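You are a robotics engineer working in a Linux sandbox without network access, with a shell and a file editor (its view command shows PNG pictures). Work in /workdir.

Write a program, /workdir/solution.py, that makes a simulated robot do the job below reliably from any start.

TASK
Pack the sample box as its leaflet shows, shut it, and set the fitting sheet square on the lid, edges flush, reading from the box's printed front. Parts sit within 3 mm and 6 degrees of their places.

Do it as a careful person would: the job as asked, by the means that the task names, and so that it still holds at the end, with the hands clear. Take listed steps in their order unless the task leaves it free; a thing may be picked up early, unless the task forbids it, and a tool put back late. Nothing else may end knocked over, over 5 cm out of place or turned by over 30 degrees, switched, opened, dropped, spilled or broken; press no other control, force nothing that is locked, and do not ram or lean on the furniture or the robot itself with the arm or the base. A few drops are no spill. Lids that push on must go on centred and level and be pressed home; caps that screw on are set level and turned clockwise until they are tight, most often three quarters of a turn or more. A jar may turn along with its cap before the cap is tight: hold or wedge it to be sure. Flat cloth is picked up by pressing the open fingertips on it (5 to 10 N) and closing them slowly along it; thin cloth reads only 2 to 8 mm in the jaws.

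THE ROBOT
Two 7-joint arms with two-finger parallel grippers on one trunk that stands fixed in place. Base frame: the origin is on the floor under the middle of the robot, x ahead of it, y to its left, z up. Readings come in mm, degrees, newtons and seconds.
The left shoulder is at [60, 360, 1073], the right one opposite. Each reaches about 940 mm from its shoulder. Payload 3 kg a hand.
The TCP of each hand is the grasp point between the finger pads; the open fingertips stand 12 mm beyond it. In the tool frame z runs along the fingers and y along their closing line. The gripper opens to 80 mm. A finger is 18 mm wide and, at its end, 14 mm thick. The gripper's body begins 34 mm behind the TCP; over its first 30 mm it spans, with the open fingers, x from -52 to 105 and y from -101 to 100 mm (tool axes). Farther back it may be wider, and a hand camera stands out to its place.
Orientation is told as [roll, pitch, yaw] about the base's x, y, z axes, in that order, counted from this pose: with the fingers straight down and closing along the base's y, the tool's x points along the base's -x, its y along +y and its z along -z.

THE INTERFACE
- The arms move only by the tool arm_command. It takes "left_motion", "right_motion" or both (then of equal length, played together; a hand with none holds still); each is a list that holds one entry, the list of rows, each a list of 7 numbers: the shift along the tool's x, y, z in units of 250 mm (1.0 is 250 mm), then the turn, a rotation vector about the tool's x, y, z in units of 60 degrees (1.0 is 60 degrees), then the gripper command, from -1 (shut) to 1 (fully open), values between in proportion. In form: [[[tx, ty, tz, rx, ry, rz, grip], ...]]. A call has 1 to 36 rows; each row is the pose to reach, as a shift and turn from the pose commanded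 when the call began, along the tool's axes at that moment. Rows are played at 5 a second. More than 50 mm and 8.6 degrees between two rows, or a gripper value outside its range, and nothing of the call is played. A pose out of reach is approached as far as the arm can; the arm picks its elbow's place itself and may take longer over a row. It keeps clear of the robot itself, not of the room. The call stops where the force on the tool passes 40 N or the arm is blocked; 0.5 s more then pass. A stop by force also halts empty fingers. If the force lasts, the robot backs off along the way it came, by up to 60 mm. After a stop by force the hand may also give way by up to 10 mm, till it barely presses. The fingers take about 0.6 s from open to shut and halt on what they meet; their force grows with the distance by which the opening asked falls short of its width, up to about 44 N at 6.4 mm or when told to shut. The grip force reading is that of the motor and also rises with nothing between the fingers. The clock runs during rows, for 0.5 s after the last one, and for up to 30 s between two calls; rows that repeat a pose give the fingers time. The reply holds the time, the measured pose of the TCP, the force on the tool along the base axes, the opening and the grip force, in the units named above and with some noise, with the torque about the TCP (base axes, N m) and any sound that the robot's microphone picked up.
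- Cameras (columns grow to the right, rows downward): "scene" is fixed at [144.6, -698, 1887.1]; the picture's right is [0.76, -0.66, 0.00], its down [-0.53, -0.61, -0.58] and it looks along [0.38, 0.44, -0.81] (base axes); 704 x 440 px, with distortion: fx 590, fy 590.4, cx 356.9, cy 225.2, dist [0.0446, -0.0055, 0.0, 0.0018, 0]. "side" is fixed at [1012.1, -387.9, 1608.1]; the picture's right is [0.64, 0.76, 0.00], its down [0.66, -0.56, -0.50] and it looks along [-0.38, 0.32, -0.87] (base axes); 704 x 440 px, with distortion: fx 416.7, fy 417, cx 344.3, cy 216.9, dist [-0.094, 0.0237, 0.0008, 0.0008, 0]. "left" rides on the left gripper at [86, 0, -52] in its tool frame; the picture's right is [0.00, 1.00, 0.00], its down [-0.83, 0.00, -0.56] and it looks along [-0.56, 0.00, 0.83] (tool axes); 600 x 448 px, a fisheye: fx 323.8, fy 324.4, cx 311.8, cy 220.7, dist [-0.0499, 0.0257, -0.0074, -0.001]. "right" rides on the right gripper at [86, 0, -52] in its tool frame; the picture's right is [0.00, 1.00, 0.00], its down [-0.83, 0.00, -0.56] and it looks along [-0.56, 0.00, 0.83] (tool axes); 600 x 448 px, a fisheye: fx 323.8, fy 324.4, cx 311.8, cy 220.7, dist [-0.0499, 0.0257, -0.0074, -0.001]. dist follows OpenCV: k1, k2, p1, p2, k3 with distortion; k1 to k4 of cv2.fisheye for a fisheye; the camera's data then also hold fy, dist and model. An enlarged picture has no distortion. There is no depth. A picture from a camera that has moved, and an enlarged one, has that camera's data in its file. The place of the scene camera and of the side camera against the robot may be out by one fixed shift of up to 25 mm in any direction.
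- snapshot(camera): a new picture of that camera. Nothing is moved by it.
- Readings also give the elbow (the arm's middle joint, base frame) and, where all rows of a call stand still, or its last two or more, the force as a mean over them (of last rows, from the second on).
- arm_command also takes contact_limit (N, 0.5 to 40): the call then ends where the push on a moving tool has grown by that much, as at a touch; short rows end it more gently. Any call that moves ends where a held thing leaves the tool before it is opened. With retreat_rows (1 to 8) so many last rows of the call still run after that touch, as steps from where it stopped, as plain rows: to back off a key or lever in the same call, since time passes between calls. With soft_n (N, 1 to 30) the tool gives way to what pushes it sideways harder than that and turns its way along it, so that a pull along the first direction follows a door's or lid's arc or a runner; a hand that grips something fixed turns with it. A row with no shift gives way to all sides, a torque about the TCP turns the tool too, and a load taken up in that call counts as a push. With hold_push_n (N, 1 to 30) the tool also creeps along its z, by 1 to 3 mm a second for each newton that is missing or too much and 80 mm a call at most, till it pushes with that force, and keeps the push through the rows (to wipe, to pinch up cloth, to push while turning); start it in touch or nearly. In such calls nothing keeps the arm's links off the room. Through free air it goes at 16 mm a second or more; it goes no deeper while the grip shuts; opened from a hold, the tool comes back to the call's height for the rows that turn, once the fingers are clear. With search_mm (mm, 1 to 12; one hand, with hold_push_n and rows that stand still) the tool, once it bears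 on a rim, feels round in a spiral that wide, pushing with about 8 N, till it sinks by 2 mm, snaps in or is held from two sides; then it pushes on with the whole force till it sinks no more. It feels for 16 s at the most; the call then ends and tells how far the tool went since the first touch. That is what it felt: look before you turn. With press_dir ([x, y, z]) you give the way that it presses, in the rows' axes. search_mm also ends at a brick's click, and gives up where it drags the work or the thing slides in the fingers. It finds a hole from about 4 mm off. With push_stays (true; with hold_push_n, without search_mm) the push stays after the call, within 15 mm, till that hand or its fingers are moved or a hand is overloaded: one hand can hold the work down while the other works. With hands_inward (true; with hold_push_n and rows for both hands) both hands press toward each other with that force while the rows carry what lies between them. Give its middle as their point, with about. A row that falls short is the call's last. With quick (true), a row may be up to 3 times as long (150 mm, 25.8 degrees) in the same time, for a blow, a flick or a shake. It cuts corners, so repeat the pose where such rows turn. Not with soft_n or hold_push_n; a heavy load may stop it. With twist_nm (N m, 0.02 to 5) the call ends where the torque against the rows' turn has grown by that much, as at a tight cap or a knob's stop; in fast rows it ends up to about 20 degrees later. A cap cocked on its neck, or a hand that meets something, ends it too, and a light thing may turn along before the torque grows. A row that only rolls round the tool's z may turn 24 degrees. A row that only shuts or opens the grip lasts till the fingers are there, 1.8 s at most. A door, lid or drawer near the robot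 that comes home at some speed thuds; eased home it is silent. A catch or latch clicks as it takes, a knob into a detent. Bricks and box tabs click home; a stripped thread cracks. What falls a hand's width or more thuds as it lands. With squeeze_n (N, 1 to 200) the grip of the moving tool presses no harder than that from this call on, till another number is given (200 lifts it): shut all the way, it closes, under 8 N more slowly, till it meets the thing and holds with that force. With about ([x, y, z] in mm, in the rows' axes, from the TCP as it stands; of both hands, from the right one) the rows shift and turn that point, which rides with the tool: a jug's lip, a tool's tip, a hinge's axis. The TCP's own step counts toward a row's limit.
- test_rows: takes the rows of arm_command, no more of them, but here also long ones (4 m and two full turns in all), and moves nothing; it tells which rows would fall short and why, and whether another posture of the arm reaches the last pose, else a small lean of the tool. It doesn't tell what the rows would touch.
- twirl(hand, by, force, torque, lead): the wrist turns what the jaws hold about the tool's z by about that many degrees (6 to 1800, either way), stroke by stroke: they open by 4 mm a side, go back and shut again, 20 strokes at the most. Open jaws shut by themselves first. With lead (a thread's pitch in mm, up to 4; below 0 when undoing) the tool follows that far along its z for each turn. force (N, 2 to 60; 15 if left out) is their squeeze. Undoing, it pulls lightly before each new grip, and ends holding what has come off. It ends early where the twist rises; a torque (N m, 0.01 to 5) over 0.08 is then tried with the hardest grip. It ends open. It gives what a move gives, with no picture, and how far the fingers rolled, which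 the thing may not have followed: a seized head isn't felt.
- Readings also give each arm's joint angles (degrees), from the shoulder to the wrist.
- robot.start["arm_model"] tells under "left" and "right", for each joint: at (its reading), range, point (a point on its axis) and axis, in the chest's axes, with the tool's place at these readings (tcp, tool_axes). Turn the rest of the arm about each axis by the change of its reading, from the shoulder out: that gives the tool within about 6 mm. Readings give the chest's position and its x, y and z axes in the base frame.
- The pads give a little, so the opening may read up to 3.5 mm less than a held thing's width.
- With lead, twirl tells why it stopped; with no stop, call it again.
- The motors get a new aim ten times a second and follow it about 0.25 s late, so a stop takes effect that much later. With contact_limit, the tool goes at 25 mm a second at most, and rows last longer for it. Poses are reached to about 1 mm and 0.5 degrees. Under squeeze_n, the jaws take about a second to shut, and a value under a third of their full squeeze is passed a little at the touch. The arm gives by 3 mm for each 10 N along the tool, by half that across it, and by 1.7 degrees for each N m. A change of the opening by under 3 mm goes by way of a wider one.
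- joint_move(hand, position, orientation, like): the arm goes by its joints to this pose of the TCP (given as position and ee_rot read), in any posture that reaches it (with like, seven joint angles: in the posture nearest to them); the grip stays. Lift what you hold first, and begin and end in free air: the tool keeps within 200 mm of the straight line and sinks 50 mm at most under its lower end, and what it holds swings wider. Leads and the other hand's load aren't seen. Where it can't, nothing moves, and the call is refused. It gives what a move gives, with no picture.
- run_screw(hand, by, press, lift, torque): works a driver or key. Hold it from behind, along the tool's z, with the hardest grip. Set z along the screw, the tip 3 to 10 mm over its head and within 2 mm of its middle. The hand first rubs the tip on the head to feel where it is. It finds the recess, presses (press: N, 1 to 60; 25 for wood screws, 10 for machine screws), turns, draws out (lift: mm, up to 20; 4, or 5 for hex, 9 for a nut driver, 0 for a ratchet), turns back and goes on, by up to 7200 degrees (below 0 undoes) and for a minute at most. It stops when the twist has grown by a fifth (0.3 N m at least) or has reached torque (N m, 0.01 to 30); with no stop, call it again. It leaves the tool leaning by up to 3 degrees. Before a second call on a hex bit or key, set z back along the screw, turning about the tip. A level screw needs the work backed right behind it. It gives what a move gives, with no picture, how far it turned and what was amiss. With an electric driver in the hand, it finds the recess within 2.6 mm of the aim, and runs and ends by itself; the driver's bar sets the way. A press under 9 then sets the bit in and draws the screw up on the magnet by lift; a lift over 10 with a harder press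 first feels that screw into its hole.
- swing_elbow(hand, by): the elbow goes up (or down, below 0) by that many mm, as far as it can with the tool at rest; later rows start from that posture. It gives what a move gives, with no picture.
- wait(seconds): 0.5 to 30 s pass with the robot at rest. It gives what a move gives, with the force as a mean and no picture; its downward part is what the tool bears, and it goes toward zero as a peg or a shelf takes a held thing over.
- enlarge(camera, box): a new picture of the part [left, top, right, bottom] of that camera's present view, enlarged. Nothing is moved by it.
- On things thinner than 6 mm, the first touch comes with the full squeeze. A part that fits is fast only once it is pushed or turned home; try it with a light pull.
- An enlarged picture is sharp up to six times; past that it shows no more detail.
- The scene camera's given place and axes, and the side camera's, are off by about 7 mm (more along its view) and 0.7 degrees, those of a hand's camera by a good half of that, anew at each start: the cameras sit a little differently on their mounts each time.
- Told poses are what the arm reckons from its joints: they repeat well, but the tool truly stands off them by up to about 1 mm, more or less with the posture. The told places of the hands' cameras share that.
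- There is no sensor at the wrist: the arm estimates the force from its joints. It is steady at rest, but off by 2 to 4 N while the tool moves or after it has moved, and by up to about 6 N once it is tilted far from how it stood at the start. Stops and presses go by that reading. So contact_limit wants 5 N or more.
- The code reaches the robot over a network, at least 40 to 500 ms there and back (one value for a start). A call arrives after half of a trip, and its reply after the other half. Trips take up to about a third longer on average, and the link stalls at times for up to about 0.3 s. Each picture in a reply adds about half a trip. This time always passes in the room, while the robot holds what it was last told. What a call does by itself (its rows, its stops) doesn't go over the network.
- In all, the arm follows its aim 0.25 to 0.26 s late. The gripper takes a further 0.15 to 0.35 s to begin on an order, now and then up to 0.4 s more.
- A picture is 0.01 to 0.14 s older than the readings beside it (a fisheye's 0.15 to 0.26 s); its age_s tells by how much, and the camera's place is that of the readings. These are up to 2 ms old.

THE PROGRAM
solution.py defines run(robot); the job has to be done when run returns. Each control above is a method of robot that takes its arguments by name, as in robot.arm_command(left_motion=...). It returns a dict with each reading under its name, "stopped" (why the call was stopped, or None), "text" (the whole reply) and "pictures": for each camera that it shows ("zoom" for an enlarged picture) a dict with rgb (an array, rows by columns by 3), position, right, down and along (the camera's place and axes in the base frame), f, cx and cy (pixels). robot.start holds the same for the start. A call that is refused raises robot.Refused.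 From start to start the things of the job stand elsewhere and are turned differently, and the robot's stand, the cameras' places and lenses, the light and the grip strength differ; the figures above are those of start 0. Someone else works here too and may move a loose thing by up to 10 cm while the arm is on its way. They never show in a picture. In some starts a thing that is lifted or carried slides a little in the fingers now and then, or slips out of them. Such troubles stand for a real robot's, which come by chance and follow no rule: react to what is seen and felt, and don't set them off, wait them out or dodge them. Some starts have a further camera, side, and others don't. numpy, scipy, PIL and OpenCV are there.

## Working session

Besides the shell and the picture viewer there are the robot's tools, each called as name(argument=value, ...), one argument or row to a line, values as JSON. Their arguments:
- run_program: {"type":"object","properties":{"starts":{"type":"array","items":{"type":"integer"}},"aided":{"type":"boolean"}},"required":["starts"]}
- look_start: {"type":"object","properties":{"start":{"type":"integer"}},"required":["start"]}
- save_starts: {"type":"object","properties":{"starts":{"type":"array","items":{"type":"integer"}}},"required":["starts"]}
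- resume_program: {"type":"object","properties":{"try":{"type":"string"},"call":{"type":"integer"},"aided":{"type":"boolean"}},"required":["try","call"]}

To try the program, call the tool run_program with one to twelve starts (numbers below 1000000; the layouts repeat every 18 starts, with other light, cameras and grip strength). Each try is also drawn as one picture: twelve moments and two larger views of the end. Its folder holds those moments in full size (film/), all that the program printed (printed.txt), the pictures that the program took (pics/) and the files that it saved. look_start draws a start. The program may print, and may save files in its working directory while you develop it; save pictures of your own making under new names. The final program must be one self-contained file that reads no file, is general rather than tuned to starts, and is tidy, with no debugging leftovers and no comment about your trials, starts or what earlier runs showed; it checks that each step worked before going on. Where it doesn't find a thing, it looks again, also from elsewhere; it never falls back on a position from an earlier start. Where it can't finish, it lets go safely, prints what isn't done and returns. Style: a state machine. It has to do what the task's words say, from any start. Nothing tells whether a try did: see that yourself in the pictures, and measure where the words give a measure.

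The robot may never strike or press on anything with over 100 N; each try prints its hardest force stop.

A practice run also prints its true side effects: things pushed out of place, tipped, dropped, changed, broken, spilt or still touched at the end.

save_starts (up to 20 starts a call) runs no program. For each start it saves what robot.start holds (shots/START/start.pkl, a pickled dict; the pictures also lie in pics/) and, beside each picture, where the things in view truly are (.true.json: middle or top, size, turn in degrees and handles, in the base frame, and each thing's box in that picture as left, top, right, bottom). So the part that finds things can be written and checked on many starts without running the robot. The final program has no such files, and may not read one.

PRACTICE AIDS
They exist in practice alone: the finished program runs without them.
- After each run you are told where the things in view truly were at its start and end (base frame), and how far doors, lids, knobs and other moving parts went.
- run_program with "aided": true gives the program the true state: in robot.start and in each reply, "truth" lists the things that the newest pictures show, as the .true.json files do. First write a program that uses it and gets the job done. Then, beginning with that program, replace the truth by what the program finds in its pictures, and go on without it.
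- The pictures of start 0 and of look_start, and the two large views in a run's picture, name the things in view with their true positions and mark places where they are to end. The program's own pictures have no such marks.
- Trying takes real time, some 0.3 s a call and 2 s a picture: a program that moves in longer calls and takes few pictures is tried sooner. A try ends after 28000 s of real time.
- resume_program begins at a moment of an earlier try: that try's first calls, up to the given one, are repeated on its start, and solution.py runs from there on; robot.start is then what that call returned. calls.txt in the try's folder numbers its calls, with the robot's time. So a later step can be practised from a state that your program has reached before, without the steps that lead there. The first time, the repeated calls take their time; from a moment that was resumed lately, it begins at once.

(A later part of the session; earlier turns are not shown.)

View /workdir/runs/023_start3/film.png

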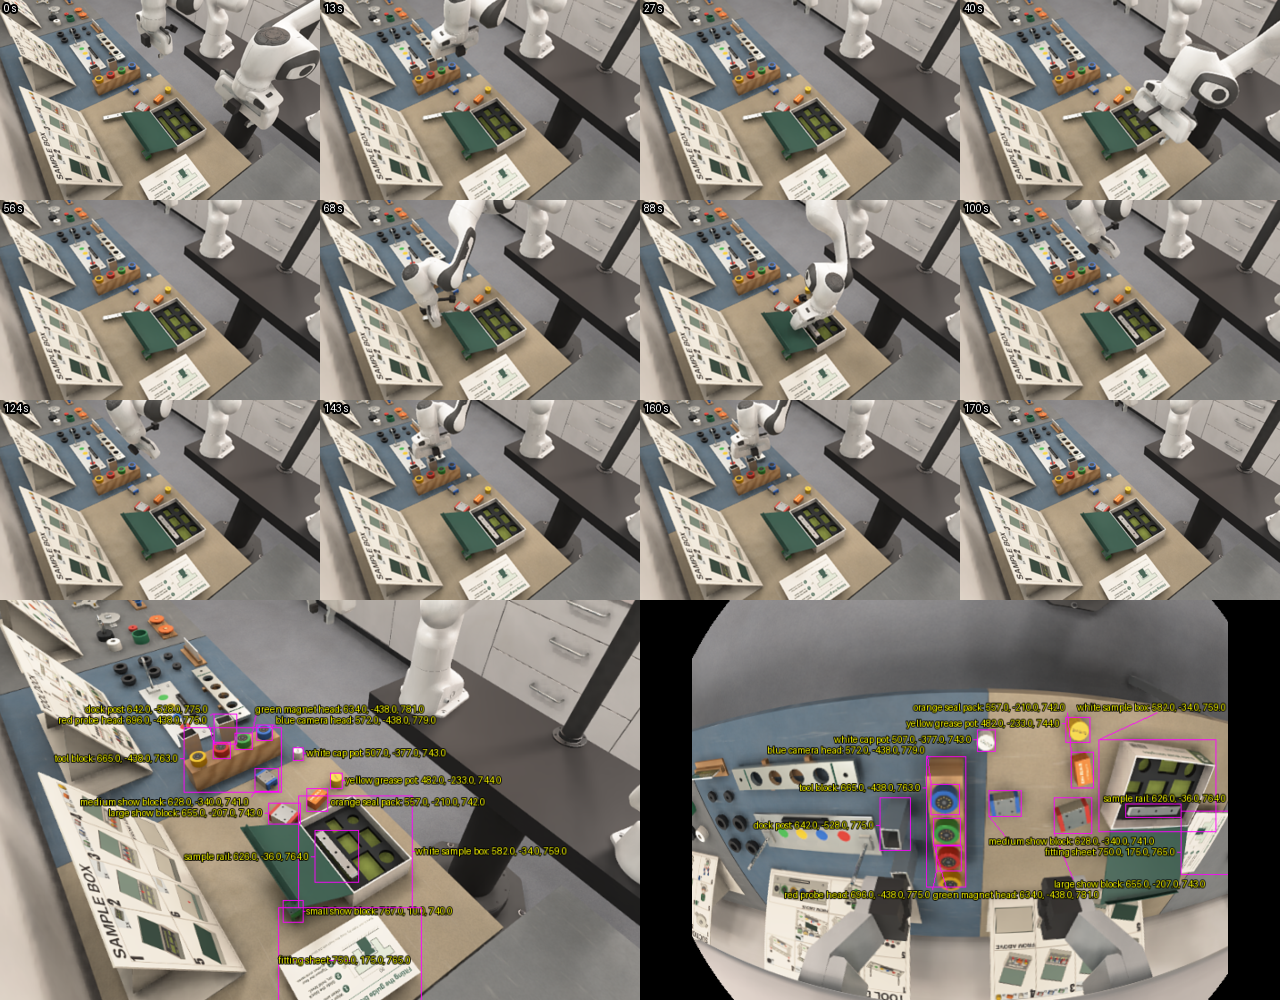

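```bash
cd /workdir && wc -l src/*.py && cat src/10_base.py src/20_things.py
```

```text
  270 src/10_base.py
  249 src/20_things.py
  243 src/30_vision.py
  257 src/40_scene.py
  212 src/50_plan.py
  518 src/60_job.py
 1749 total
"""Pack the sample box as its leaflet shows, shut it and square the fitting sheet on its lid.

Lengths are in mm and angles in degrees. Poses are 4 x 4 matrices. The box's frame lies on the
table under the middle of the box, with x toward the hinge and y to the left of someone who faces
the printed front.
"""
from collections import Counter
from dataclasses import dataclass
from functools import lru_cache
from itertools import product

import cv2
import numpy as np
from scipy import ndimage
from scipy.linalg import block_diag
from scipy.spatial.transform import Rotation

HANDS = ("right", "left")
UP = np.array([0.0, 0.0, 1.0])


class Trouble(Exception):
    """A step that cannot be finished."""


# ---------------------------------------------------------------- geometry

def shift(x=0.0, y=0.0, z=0.0):
    pose = np.eye(4)
    pose[:3, 3] = x, y, z
    return pose


def turn(x=0.0, y=0.0, z=0.0):
    """The rotation with this rotation vector."""
    pose = np.eye(4)
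    pose[:3, :3] = Rotation.from_rotvec([x, y, z], degrees=True).as_matrix()
    return pose


def inverse(pose):
    back = np.eye(4)
    back[:3, :3] = pose[:3, :3].T
    back[:3, 3] = -pose[:3, :3].T @ pose[:3, 3]
    return back


def place_of(pose):
    return pose[:3, 3]


def turn_of(pose):
    only = pose.copy()
    only[:3, 3] = 0
    return only


def rotvec(pose):
    return Rotation.from_matrix(pose[:3, :3]).as_rotvec(degrees=True)


def carry(pose, points):
    return np.asarray(points, float) @ pose[:3, :3].T + pose[:3, 3]


def nudge(step):
    """The small motion with these three shifts and three turns."""
    return shift(*step[:3]) @ turn(*step[3:6])


def gap(a, b):
    """The distance and the angle between two poses."""
    between = inverse(a) @ b
    return np.linalg.norm(place_of(between)), np.linalg.norm(rotvec(between))


def heading(pose):
    return np.degrees(np.arctan2(pose[1, 0], pose[0, 0]))


def tilt(pose):
    return np.degrees(np.arccos(np.clip(pose[2, 2], -1, 1)))


def levelled(pose):
    return shift(*place_of(pose)) @ turn(z=heading(pose))


def wrap(angle, period=360.0):
    return (angle + period / 2) % period - period / 2


def unit(vectors):
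    return vectors / np.maximum(np.linalg.norm(vectors, axis=-1, keepdims=True), 1e-9)


def sin(angle):
    return np.sin(np.radians(angle))


def cos(angle):
    return np.cos(np.radians(angle))


def cuboid(pose, x, y, z):
    """A cuboid, as its middle's pose and its half sizes, from its spans in the given frame."""
    spans = np.array([x, y, z], float)
    return pose @ shift(*spans.mean(1)), np.abs(spans[:, 1] - spans[:, 0]) / 2


def screened(eye, points, cuboids):
    """Which points have one of the cuboids between them and the eye."""
    rays = points.reshape(-1, 3) - eye
    ways, hidden = unit(rays), np.zeros(len(rays), bool)
    for pose, half in cuboids:
        toward = place_of(pose) - eye
        tangent = toward @ toward - half @ half
        near = ways @ toward > (np.sqrt(tangent) if tangent > 0 else -np.inf)
        start, way = -toward @ pose[:3, :3], rays[near] @ pose[:3, :3] + 1e-9
        low, high = (-half - start) / way, (half - start) / way
        enter, leave = np.minimum(low, high).max(1), np.maximum(low, high).min(1)
        hidden[near] |= (enter < leave) & (enter < 1) & (leave > 0)
    return hidden.reshape(points.shape[:-1])


# ---------------------------------------------------------------- the arms

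FINGERS_DOWN = np.diag([-1.0, 1.0, -1.0, 1.0])
TIP = 12.0
FULL_OPENING = 80.0
WRIST_BACK, WRIST_ASIDE = 207.0, 88.0
LONGEST_REACH = 706.0
ROWS_A_CALL = 36


def tool_pose(place, yaw=0.0, pitch=0.0, roll=0.0):
    """The tool pointing down, pitched about its closing line, rolled, and yawed."""
    return shift(*place) @ turn(z=yaw) @ turn(x=roll) @ turn(y=pitch) @ FINGERS_DOWN


def yaw_and_lean(pose):
    """Splits the tool's turn into a yaw and the lean that is left in the yawed frame."""
    whole = turn_of(pose) @ FINGERS_DOWN
    _, _, z, w = Rotation.from_matrix(whole[:3, :3]).as_quat()
    yaw = np.degrees(2 * np.arctan2(z, w))
    return yaw, rotvec(turn(z=-yaw) @ whole)


class Arm:
    """One arm: its readings, its reach and its moves."""

    def __init__(self, robot, name):
        self.robot, self.name = robot, name
        self.side = 1 if name == "left" else -1
        self.read(robot.start)
        self.jaws = self.opening
        self.shoulder = np.add(robot.start["chest position"], robot.start["arm_model"][name]["point"][0])
        self.mount = inverse(self.pose) @ camera_pose(robot.start["pictures"][name])

    def read(self, reply):
        pose = shift(*reply[self.name + "_position"])
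        pose[:3, :3] = Rotation.from_euler("xyz", reply[self.name + "_ee_rot"], degrees=True).as_matrix()
        self.pose = pose @ FINGERS_DOWN
        self.opening = reply[self.name + "_gripper_width"]
        self.stopped = reply.get("stopped")

    def picture(self):
        picture = self.robot.snapshot(camera=self.name)["pictures"][self.name]
        self.pose = camera_pose(picture) @ inverse(self.mount)
        return View(picture, self.name, self.pose, self.opening)

    def wrist(self, pose):
        """Where the wrist's middle lies when it faces the shoulder."""
        axis = pose[:3, 2]
        hub = place_of(pose) - WRIST_BACK * axis
        inward = self.shoulder - hub
        return hub + WRIST_ASIDE * unit(inward - axis * (inward @ axis))

    def stretch(self, pose):
        return np.linalg.norm(self.wrist(pose) - self.shoulder)

    def middle_yaw(self, pose):
        """The tool's yaw at this place with the last joint in the middle of its range."""
        out = self.wrist(pose) - self.shoulder
        return np.degrees(np.arctan2(out[1], out[0])) - 45 * self.side

    def wind(self, pose):
        """About how far the last joint stands from the middle of its range."""
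        return wrap(yaw_and_lean(pose)[0] - self.middle_yaw(pose))

    def reaches(self, pose):
        return self.stretch(pose) < LONGEST_REACH and abs(self.wind(pose)) < 145

    def viewpoint(self, eye, yaw, slant):
        """The tool's pose with its camera at this place, or as near as the arm gets, looking down at this slant."""
        pose = tool_pose((0, 0, 0), yaw, tilt(self.mount) - slant)
        pose = shift(*(eye - carry(pose, place_of(self.mount)))) @ pose
        while self.stretch(pose) > LONGEST_REACH - 15:
            pose = shift(*5 * unit(self.shoulder - self.wrist(pose)) * [1, 1, 0]) @ pose
        return pose

    def line(self, start, end, step=45.0, swing=8.0):
        """Poses along a straight way; the yaw goes round the side that the last joint allows."""
        yaws = [self.middle_yaw(pose) + self.wind(pose) for pose in (start, end)]
        leans = [yaw_and_lean(pose)[1] for pose in (start, end)]
        if abs(wrap(yaws[1] - yaws[0])) < 25 or np.linalg.norm(leans, axis=1).max() > 65:
            yaws[1] = yaws[0] + wrap(yaws[1] - yaws[0])
        angle = np.hypot(yaws[1] - yaws[0], 1.3 * np.linalg.norm(leans[1] - leans[0]))
        count = int(max(gap(start, end)[0] / step, angle / swing)) + 1

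        def mix(pair, share):
            return pair[0] + (pair[1] - pair[0]) * share
        return [shift(*mix((place_of(start), place_of(end)), share)) @ turn(z=mix(yaws, share))
                @ turn(*mix(leans, share)) @ FINGERS_DOWN for share in np.arange(1, count + 1) / count]

    def way(self, stops, step=45.0, swing=8.0, dwell=0):
        """Poses through all the stops, resting at each corner for so many rows."""
        poses, last = [], self.pose
        for stop in stops:
            poses += poses[-1:] * dwell + self.line(last, stop, step, swing)
            last = stop
        return poses

    def rows(self, poses, jaws):
        back = inverse(self.pose)
        return [[*(place_of(back @ pose) / 250).tolist(), *(rotvec(back @ pose) / 60).tolist(),
                 float(np.clip(width / 40 - 1, -1, 1))] for pose, width in zip(poses, jaws)]

    def command(self, rows, **options):
        self.read(self.robot.arm_command(**{self.name + "_motion": [rows]}, **options))
        return not self.stopped

    def play(self, poses, jaws=None, **options):
        """Runs through the poses; tells whether the tool got to the last one."""
        steps = list(zip(poses, np.broadcast_to(self.jaws if jaws is None else jaws, len(poses))))
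        steps.append(steps[-1])
        while steps:
            steps = [(pose, steps[0][1]) for pose in self.line(self.pose, steps[0][0], 49.0, 8.4)[:-1]] + steps
            batch, steps = steps[:ROWS_A_CALL], steps[ROWS_A_CALL:]
            self.jaws = batch[-1][1]
            if not self.command(self.rows(*zip(*batch)), **options) or gap(self.pose, batch[-1][0])[0] > 150:
                return False
        distance, angle = gap(self.pose, poses[-1])
        return distance < 6 and angle < 3

    def move(self, *stops, jaws=None, step=45.0, swing=7.5, **options):
        return self.play(self.way(stops, step, swing, dwell=1), jaws, **options)

    def settle(self, pose, within=0.3, angle=0.15):
        """Takes up what a move has left over."""
        for _ in range(3):
            distance, off = gap(self.pose, pose)
            if distance < within and off < angle or not self.move(pose):
                return

    def grip(self, width, **options):
        self.jaws = width
        return self.command([[0.0] * 6 + [float(np.clip(width / 40 - 1, -1, 1))]] * 2, **options)

    def can_follow(self, stops):
        """Asks the robot whether the arm can go through these poses from where it is."""
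        poses = self.way(stops, 400.0, 40.0)[:ROWS_A_CALL]
        try:
            reply = self.robot.test_rows(**{self.name + "_motion": [self.rows(poses, [self.jaws] * len(poses))]})
        except self.robot.Refused:
            return False
        return "fall short" not in reply["text"]

    def rest(self, seconds=0.5):
        self.read(self.robot.wait(seconds=seconds))
# ---------------------------------------------------------------- the things

TABLE = 730.0
BOX_DEPTH, BOX_WIDTH, BOX_HEIGHT, WALL = 152.0, 214.0, 58.0, 3.0
FOAM_TOP, POCKET_FLOOR, POCKET_PLAY, SEAT = 34.0, 25.0, 1.0, 24.3
LID_THICKNESS, LID_LIP = 2.5, 20.0
LID_TOP = BOX_HEIGHT + LID_THICKNESS
LID_OPEN, LID_RAISED, LID_AJAR = 150.0, 73.0, 22.0
SHEET_LENGTH, SHEET_WIDTH, SHEET_THICKNESS = 210.0, 148.0, 1.0
REST_SIZE = 145.0, 85.0, 35.0

ANY, DARKER, LIGHTER = np.zeros(3), -unit(np.ones(3)), unit(np.ones(3))
LESS_OLIVE = unit(np.array([-0.7, -1.0, 0.2]))


def edge(points, along, across, tint=ANY):
    """Edge samples: a point, the edge's way, the way across it and how the colour changes that way."""
    return np.stack(np.broadcast_arrays(points, along, across, tint), 1).astype(float)


def stroke(start, end, across, tint=ANY, spacing=3.0):
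    start, end = np.array(start, float), np.array(end, float)
    length = np.linalg.norm(end - start)
    count = int(np.clip(length / spacing, 3, 24))
    inset = min(2.5, length / 5) / length
    return edge(start + np.outer(np.linspace(inset, 1 - inset, count), end - start), unit(end - start), across, tint)


def rectangle(x, y, z, half_x, half_y, tint=ANY, spacing=3.0):
    corners = np.array([[1, -1, 0], [1, 1, 0], [-1, 1, 0], [-1, -1, 0]])
    points = corners * [half_x, half_y, 0] + [x, y, z]
    return np.concatenate([stroke(points[i - 1], points[i], (corners[i - 1] + corners[i]) / 2, tint, spacing)
                           for i in range(4)])


def circle(x, y, z, radius, count, tint=ANY):
    angles = np.arange(count) * 360.0 / count
    out = np.stack([cos(angles), sin(angles), 0 * angles], 1)
    return edge(out * radius + [x, y, z], np.cross([0, 0, 1], out), out, tint)


def facing(edges, eye):
    """How far the upright face under each sample is turned to the eye, as a cosine."""
    return (unit(eye - edges[:, 0]) * edges[:, 2]).sum(1)


def cuboid_edges(half, eye):
    """The outline and the creases of a cuboid; a crease beside a face seen edge-on is left out."""
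    found = []
    for along in range(3):
        for signs in ((1, 1), (1, -1), (-1, 1), (-1, -1)):
            normals = np.delete(np.eye(3), along, 0) * np.array(signs)[:, None]
            middle, reach = normals.sum(0) * half, np.eye(3)[along] * half
            low, high = sorted(normals @ unit(eye - middle))
            if low < 0 < high or low > 0.1:
                found.append(stroke(middle - reach, middle + reach, normals.sum(0)))
    return found


def block_edges(half, eye):
    """A show block's steel body and its two end caps, which are a little lower and narrower."""
    x, y, z = half
    body, drop = 0.72 * x + 0.15, 0.45
    caps = np.concatenate(cuboid_edges(half - [0, 0.4, drop], eye + [0, 0, drop]))
    caps[:, 0, 2] -= drop
    found = [caps[(np.abs(caps[:, 0, 0]) > body) | (caps[:, 0, 2] < 0)]]
    return found + [rectangle(0, 0, z, body, y - 0.15)] * int(eye[2] > z)


def pack_edges(half, eye):
    """The pack is a carton, a shade smaller than its nominal size."""
    return cuboid_edges(half - [0.35, 0.35, 0.2], eye)


def pot_edges(half, eye):
    """A pot's lid and, below it, the body, which is a little narrower and bevelled at its foot."""
    lid, foot = circle(0, 0, half[2], half[0] - 0.2, 40), circle(0, 0, 3.0 - half[2], half[0] - 0.55, 24)
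    return [lid, foot[facing(foot, eye) > 0.15]]


def rail_edges(half, eye):
    """The rail's flat top, the chamfers that lead up to it, and its foot."""
    x, y, z = half
    found = [rectangle(0, 0, z, x - 5.1, y)]
    for side in (1, -1):
        if side * eye[0] > 0:
            found.append(stroke((side * x, 2 - y, z - 2.5), (side * x, y - 2, z - 2.5), (side, 0, 0), spacing=2.0))
        if side * unit(eye)[1] > 0.25:
            found.append(stroke((5 - x, side * y, -z), (x - 5, side * y, -z), (0, side, 0), spacing=8.0))
    return found


def patch(x, y, half_x, half_y):
    return (np.abs(x) <= half_x) & (np.abs(y) <= half_y)


@dataclass(frozen=True)
class Part:
    """A part to pack. Its frame lies in its middle, with x along it and z up.

    depth is how far the fingertips reach down its sides on the way into the box, squeeze how hard they hold.
    """
    name: str
    shape: str
    colour: str
    size: tuple
    pocket: tuple
    depth: float
    squeeze: float
    cap: float = 0.0
    holes: tuple = ()
    bore: float = 0.0

    @property
    def half(self):
        return np.array(self.size) / 2

    @property
    def round(self):
        return self.shape == "pot"

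    def seat(self, above=0.0):
        """Its place in the box's frame."""
        return shift(*self.pocket, SEAT + self.half[2] + above) @ turn(z=90)

    def outline(self, eye):
        z = self.half[2]
        found = {"pot": pot_edges, "rail": rail_edges, "block": block_edges, "pack": pack_edges}[self.shape](self.half, eye)
        if eye[2] > z:
            found += [circle(*hole, z, self.bore / 2, 8, LIGHTER) for hole in self.holes]
        return np.concatenate(found)

    def pattern(self, x, y):
        """For each of its colours, where that shows from above and where it must not."""
        half_x, half_y, _ = self.half
        beyond = np.hypot(x, y) - half_x if self.round else np.maximum(np.abs(x) - half_x, np.abs(y) - half_y)
        body, around = beyond < -0.5, (beyond > 2) & (beyond < 9)
        if not self.cap:
            return {self.colour: (body, around)}
        middle = body & (np.abs(x) < half_x - self.cap)
        return {self.colour: (body & ~middle, middle | around), "steel": (middle, around)}

    def spots(self):
        """Points on its top, in the holes and on either side of them."""
        return np.array([(x + aside, y, self.half[2]) for x, y in self.holes for aside in (-1.5 * self.bore, 0, 1.5 * self.bore)])

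    def painted(self):
        """Points on its top that have its own colour."""
        x, y, z = self.half
        top = plane(np.eye(4), (-x, x), (-y, y), z, 1.5)
        return top[self.pattern(top[..., 0], top[..., 1])[self.colour][0]]


def show_block(name, colour, size, pocket, depth):
    length, width, _ = size
    holes = tuple((0.22 * length * x, 0.33 * width * y) for x in (1, -1) for y in (1, -1))
    return Part(name, "block", colour, size, pocket, depth, 200, 0.14 * length, holes, 0.1 * width)


PARTS = (
    Part("rail", "rail", "steel", (140, 20, 20), (46, 0), 8, 200, holes=((-44.8, 0), (0, 0), (44.8, 0)), bore=5.6),
    show_block("small block", "green", (38, 26, 20), (0, -72), 10),
    show_block("medium block", "blue", (50, 34, 23), (0, -13), 8),
    show_block("large block", "red", (62, 44, 26), (0, 58), 9),
    Part("white pot", "pot", "white", (26, 26, 26), (-47, -62), 12, 25),
    Part("orange pack", "pack", "orange", (50, 28, 24), (-49, 0), 11, 25),
    Part("yellow pot", "pot", "yellow", (32, 32, 28), (-47, 62), 11, 25),
)


def lid_frame(angle):
    """The lid's frame in the box's: x runs from the hinge to the free edge, z out of the inner face."""
    return shift(BOX_DEPTH / 2, 0, BOX_HEIGHT) @ turn(y=angle - 180)


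def lid_cuboids(box, angle):
    lid, across = box @ lid_frame(angle), (-BOX_WIDTH / 2, BOX_WIDTH / 2)
    return [cuboid(lid, (0, BOX_DEPTH), across, (-LID_THICKNESS, 0)),
            cuboid(lid, (BOX_DEPTH - 7, BOX_DEPTH - 3), np.multiply(across, 0.95), (0, LID_LIP))]


def lid_outline(eye):
    """The lid's free edges, in its own frame."""
    x, y = BOX_DEPTH, BOX_WIDTH / 2
    near = 0.0 if eye[2] > 0 else -LID_THICKNESS
    far = -LID_THICKNESS - near
    found = []
    for start, end, out in (((0, y), (x, y), (0, 1)), ((0, -y), (x, -y), (0, -1)), ((x, -y), (x, y), (1, 0))):
        z = far if (eye[:2] - start) @ out > 0 else near
        found.append(stroke((*start, z), (*end, z), (*out, 0), LIGHTER))
    return np.concatenate(found)


def shut_box_outline(eye):
    """The edges where the shut lid ends against the white walls or the bench."""
    top, seam = (rectangle(0, 0, z, BOX_DEPTH / 2, BOX_WIDTH / 2, LIGHTER) for z in (LID_TOP, BOX_HEIGHT))
    return np.concatenate([top[facing(top, eye) <= 0], seam[facing(seam, eye) > 0]])


def sheet_outline(_):
    return rectangle(0, 0, 0, SHEET_LENGTH / 2, SHEET_WIDTH / 2, DARKER)


def plain_pattern(colour, half_x, half_y):
    def pattern(x, y):
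        return {colour: (patch(x, y, half_x, half_y), patch(x, y, half_x + 14, half_y + 14) & ~patch(x, y, half_x + 3, half_y + 3))}
    return pattern


def box_cuboids(box, shrink=0.0):
    """The four walls and the foam."""
    x, y, up = BOX_DEPTH / 2 - shrink, BOX_WIDTH / 2 - shrink, (0, BOX_HEIGHT - shrink)
    wall = WALL - 2 * shrink
    return [cuboid(box, (-x, x), (-y, y), (0, FOAM_TOP - shrink))] + [
        solid for side in (1, -1) for solid in (cuboid(box, (side * x, side * (x - wall)), (-y, y), up),
                                                cuboid(box, (-x, x), (side * y, side * (y - wall)), up))]


def box_outline(eye, empty):
    """The clear edges of the open box, given the parts whose pockets are empty."""
    x, y, found = BOX_DEPTH / 2, BOX_WIDTH / 2, []
    for part in empty:
        along, across, _ = part.half + POCKET_PLAY
        top, floor = (circle(*part.pocket, z, across, 24, LESS_OLIVE) if part.round else
                      rectangle(*part.pocket, z, across, along, LESS_OLIVE, 4.5) for z in (FOAM_TOP, POCKET_FLOOR))
        found += [top[facing(top, eye) > 0.02], floor[facing(floor, eye) < -0.02]]
    foam = rectangle(0, 0, FOAM_TOP, x - WALL, y - WALL, LIGHTER)
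    inner = rectangle(0, 0, BOX_HEIGHT, x - WALL, y - WALL, LIGHTER)
    outer = rectangle(0, 0, BOX_HEIGHT, x, y, DARKER)
    return np.concatenate(found + [foam[facing(foam, eye) < -0.05], inner[facing(inner, eye) > 0.03],
                                   outer[facing(outer, eye) < -0.03]])


def box_pattern(x, y):
    pockets = np.any([patch(x - part.pocket[0], y - part.pocket[1], *part.half[1::-1]) for part in PARTS], 0)
    inside, whole = (patch(x, y, BOX_DEPTH / 2 + more, BOX_WIDTH / 2 + more) for more in (-WALL, 15))
    return {"black": (inside & ~pockets, pockets | whole & ~inside)}


def finger_cuboids(tool, opening):
    steps = ((9, 0, 14, -8, TIP), (10, 5, 20, -15, -5), (11, 10, 27, -38, -15))
    return [cuboid(tool, (-x, x), (side * (opening / 2 + inner), side * (opening / 2 + outer)), (back, front))
            for x, inner, outer, back, front in steps for side in (1, -1)]


def palm_cuboids(tool):
    """The gripper's body and the block on its back."""
    return [cuboid(tool, (-20, 20), (-94, 94), (-42, -34)), cuboid(tool, (-22, 22), (-101, 101), (-110, -41)),
            cuboid(tool, (-52, -22), (-18, 18), (-74, -37))]
```

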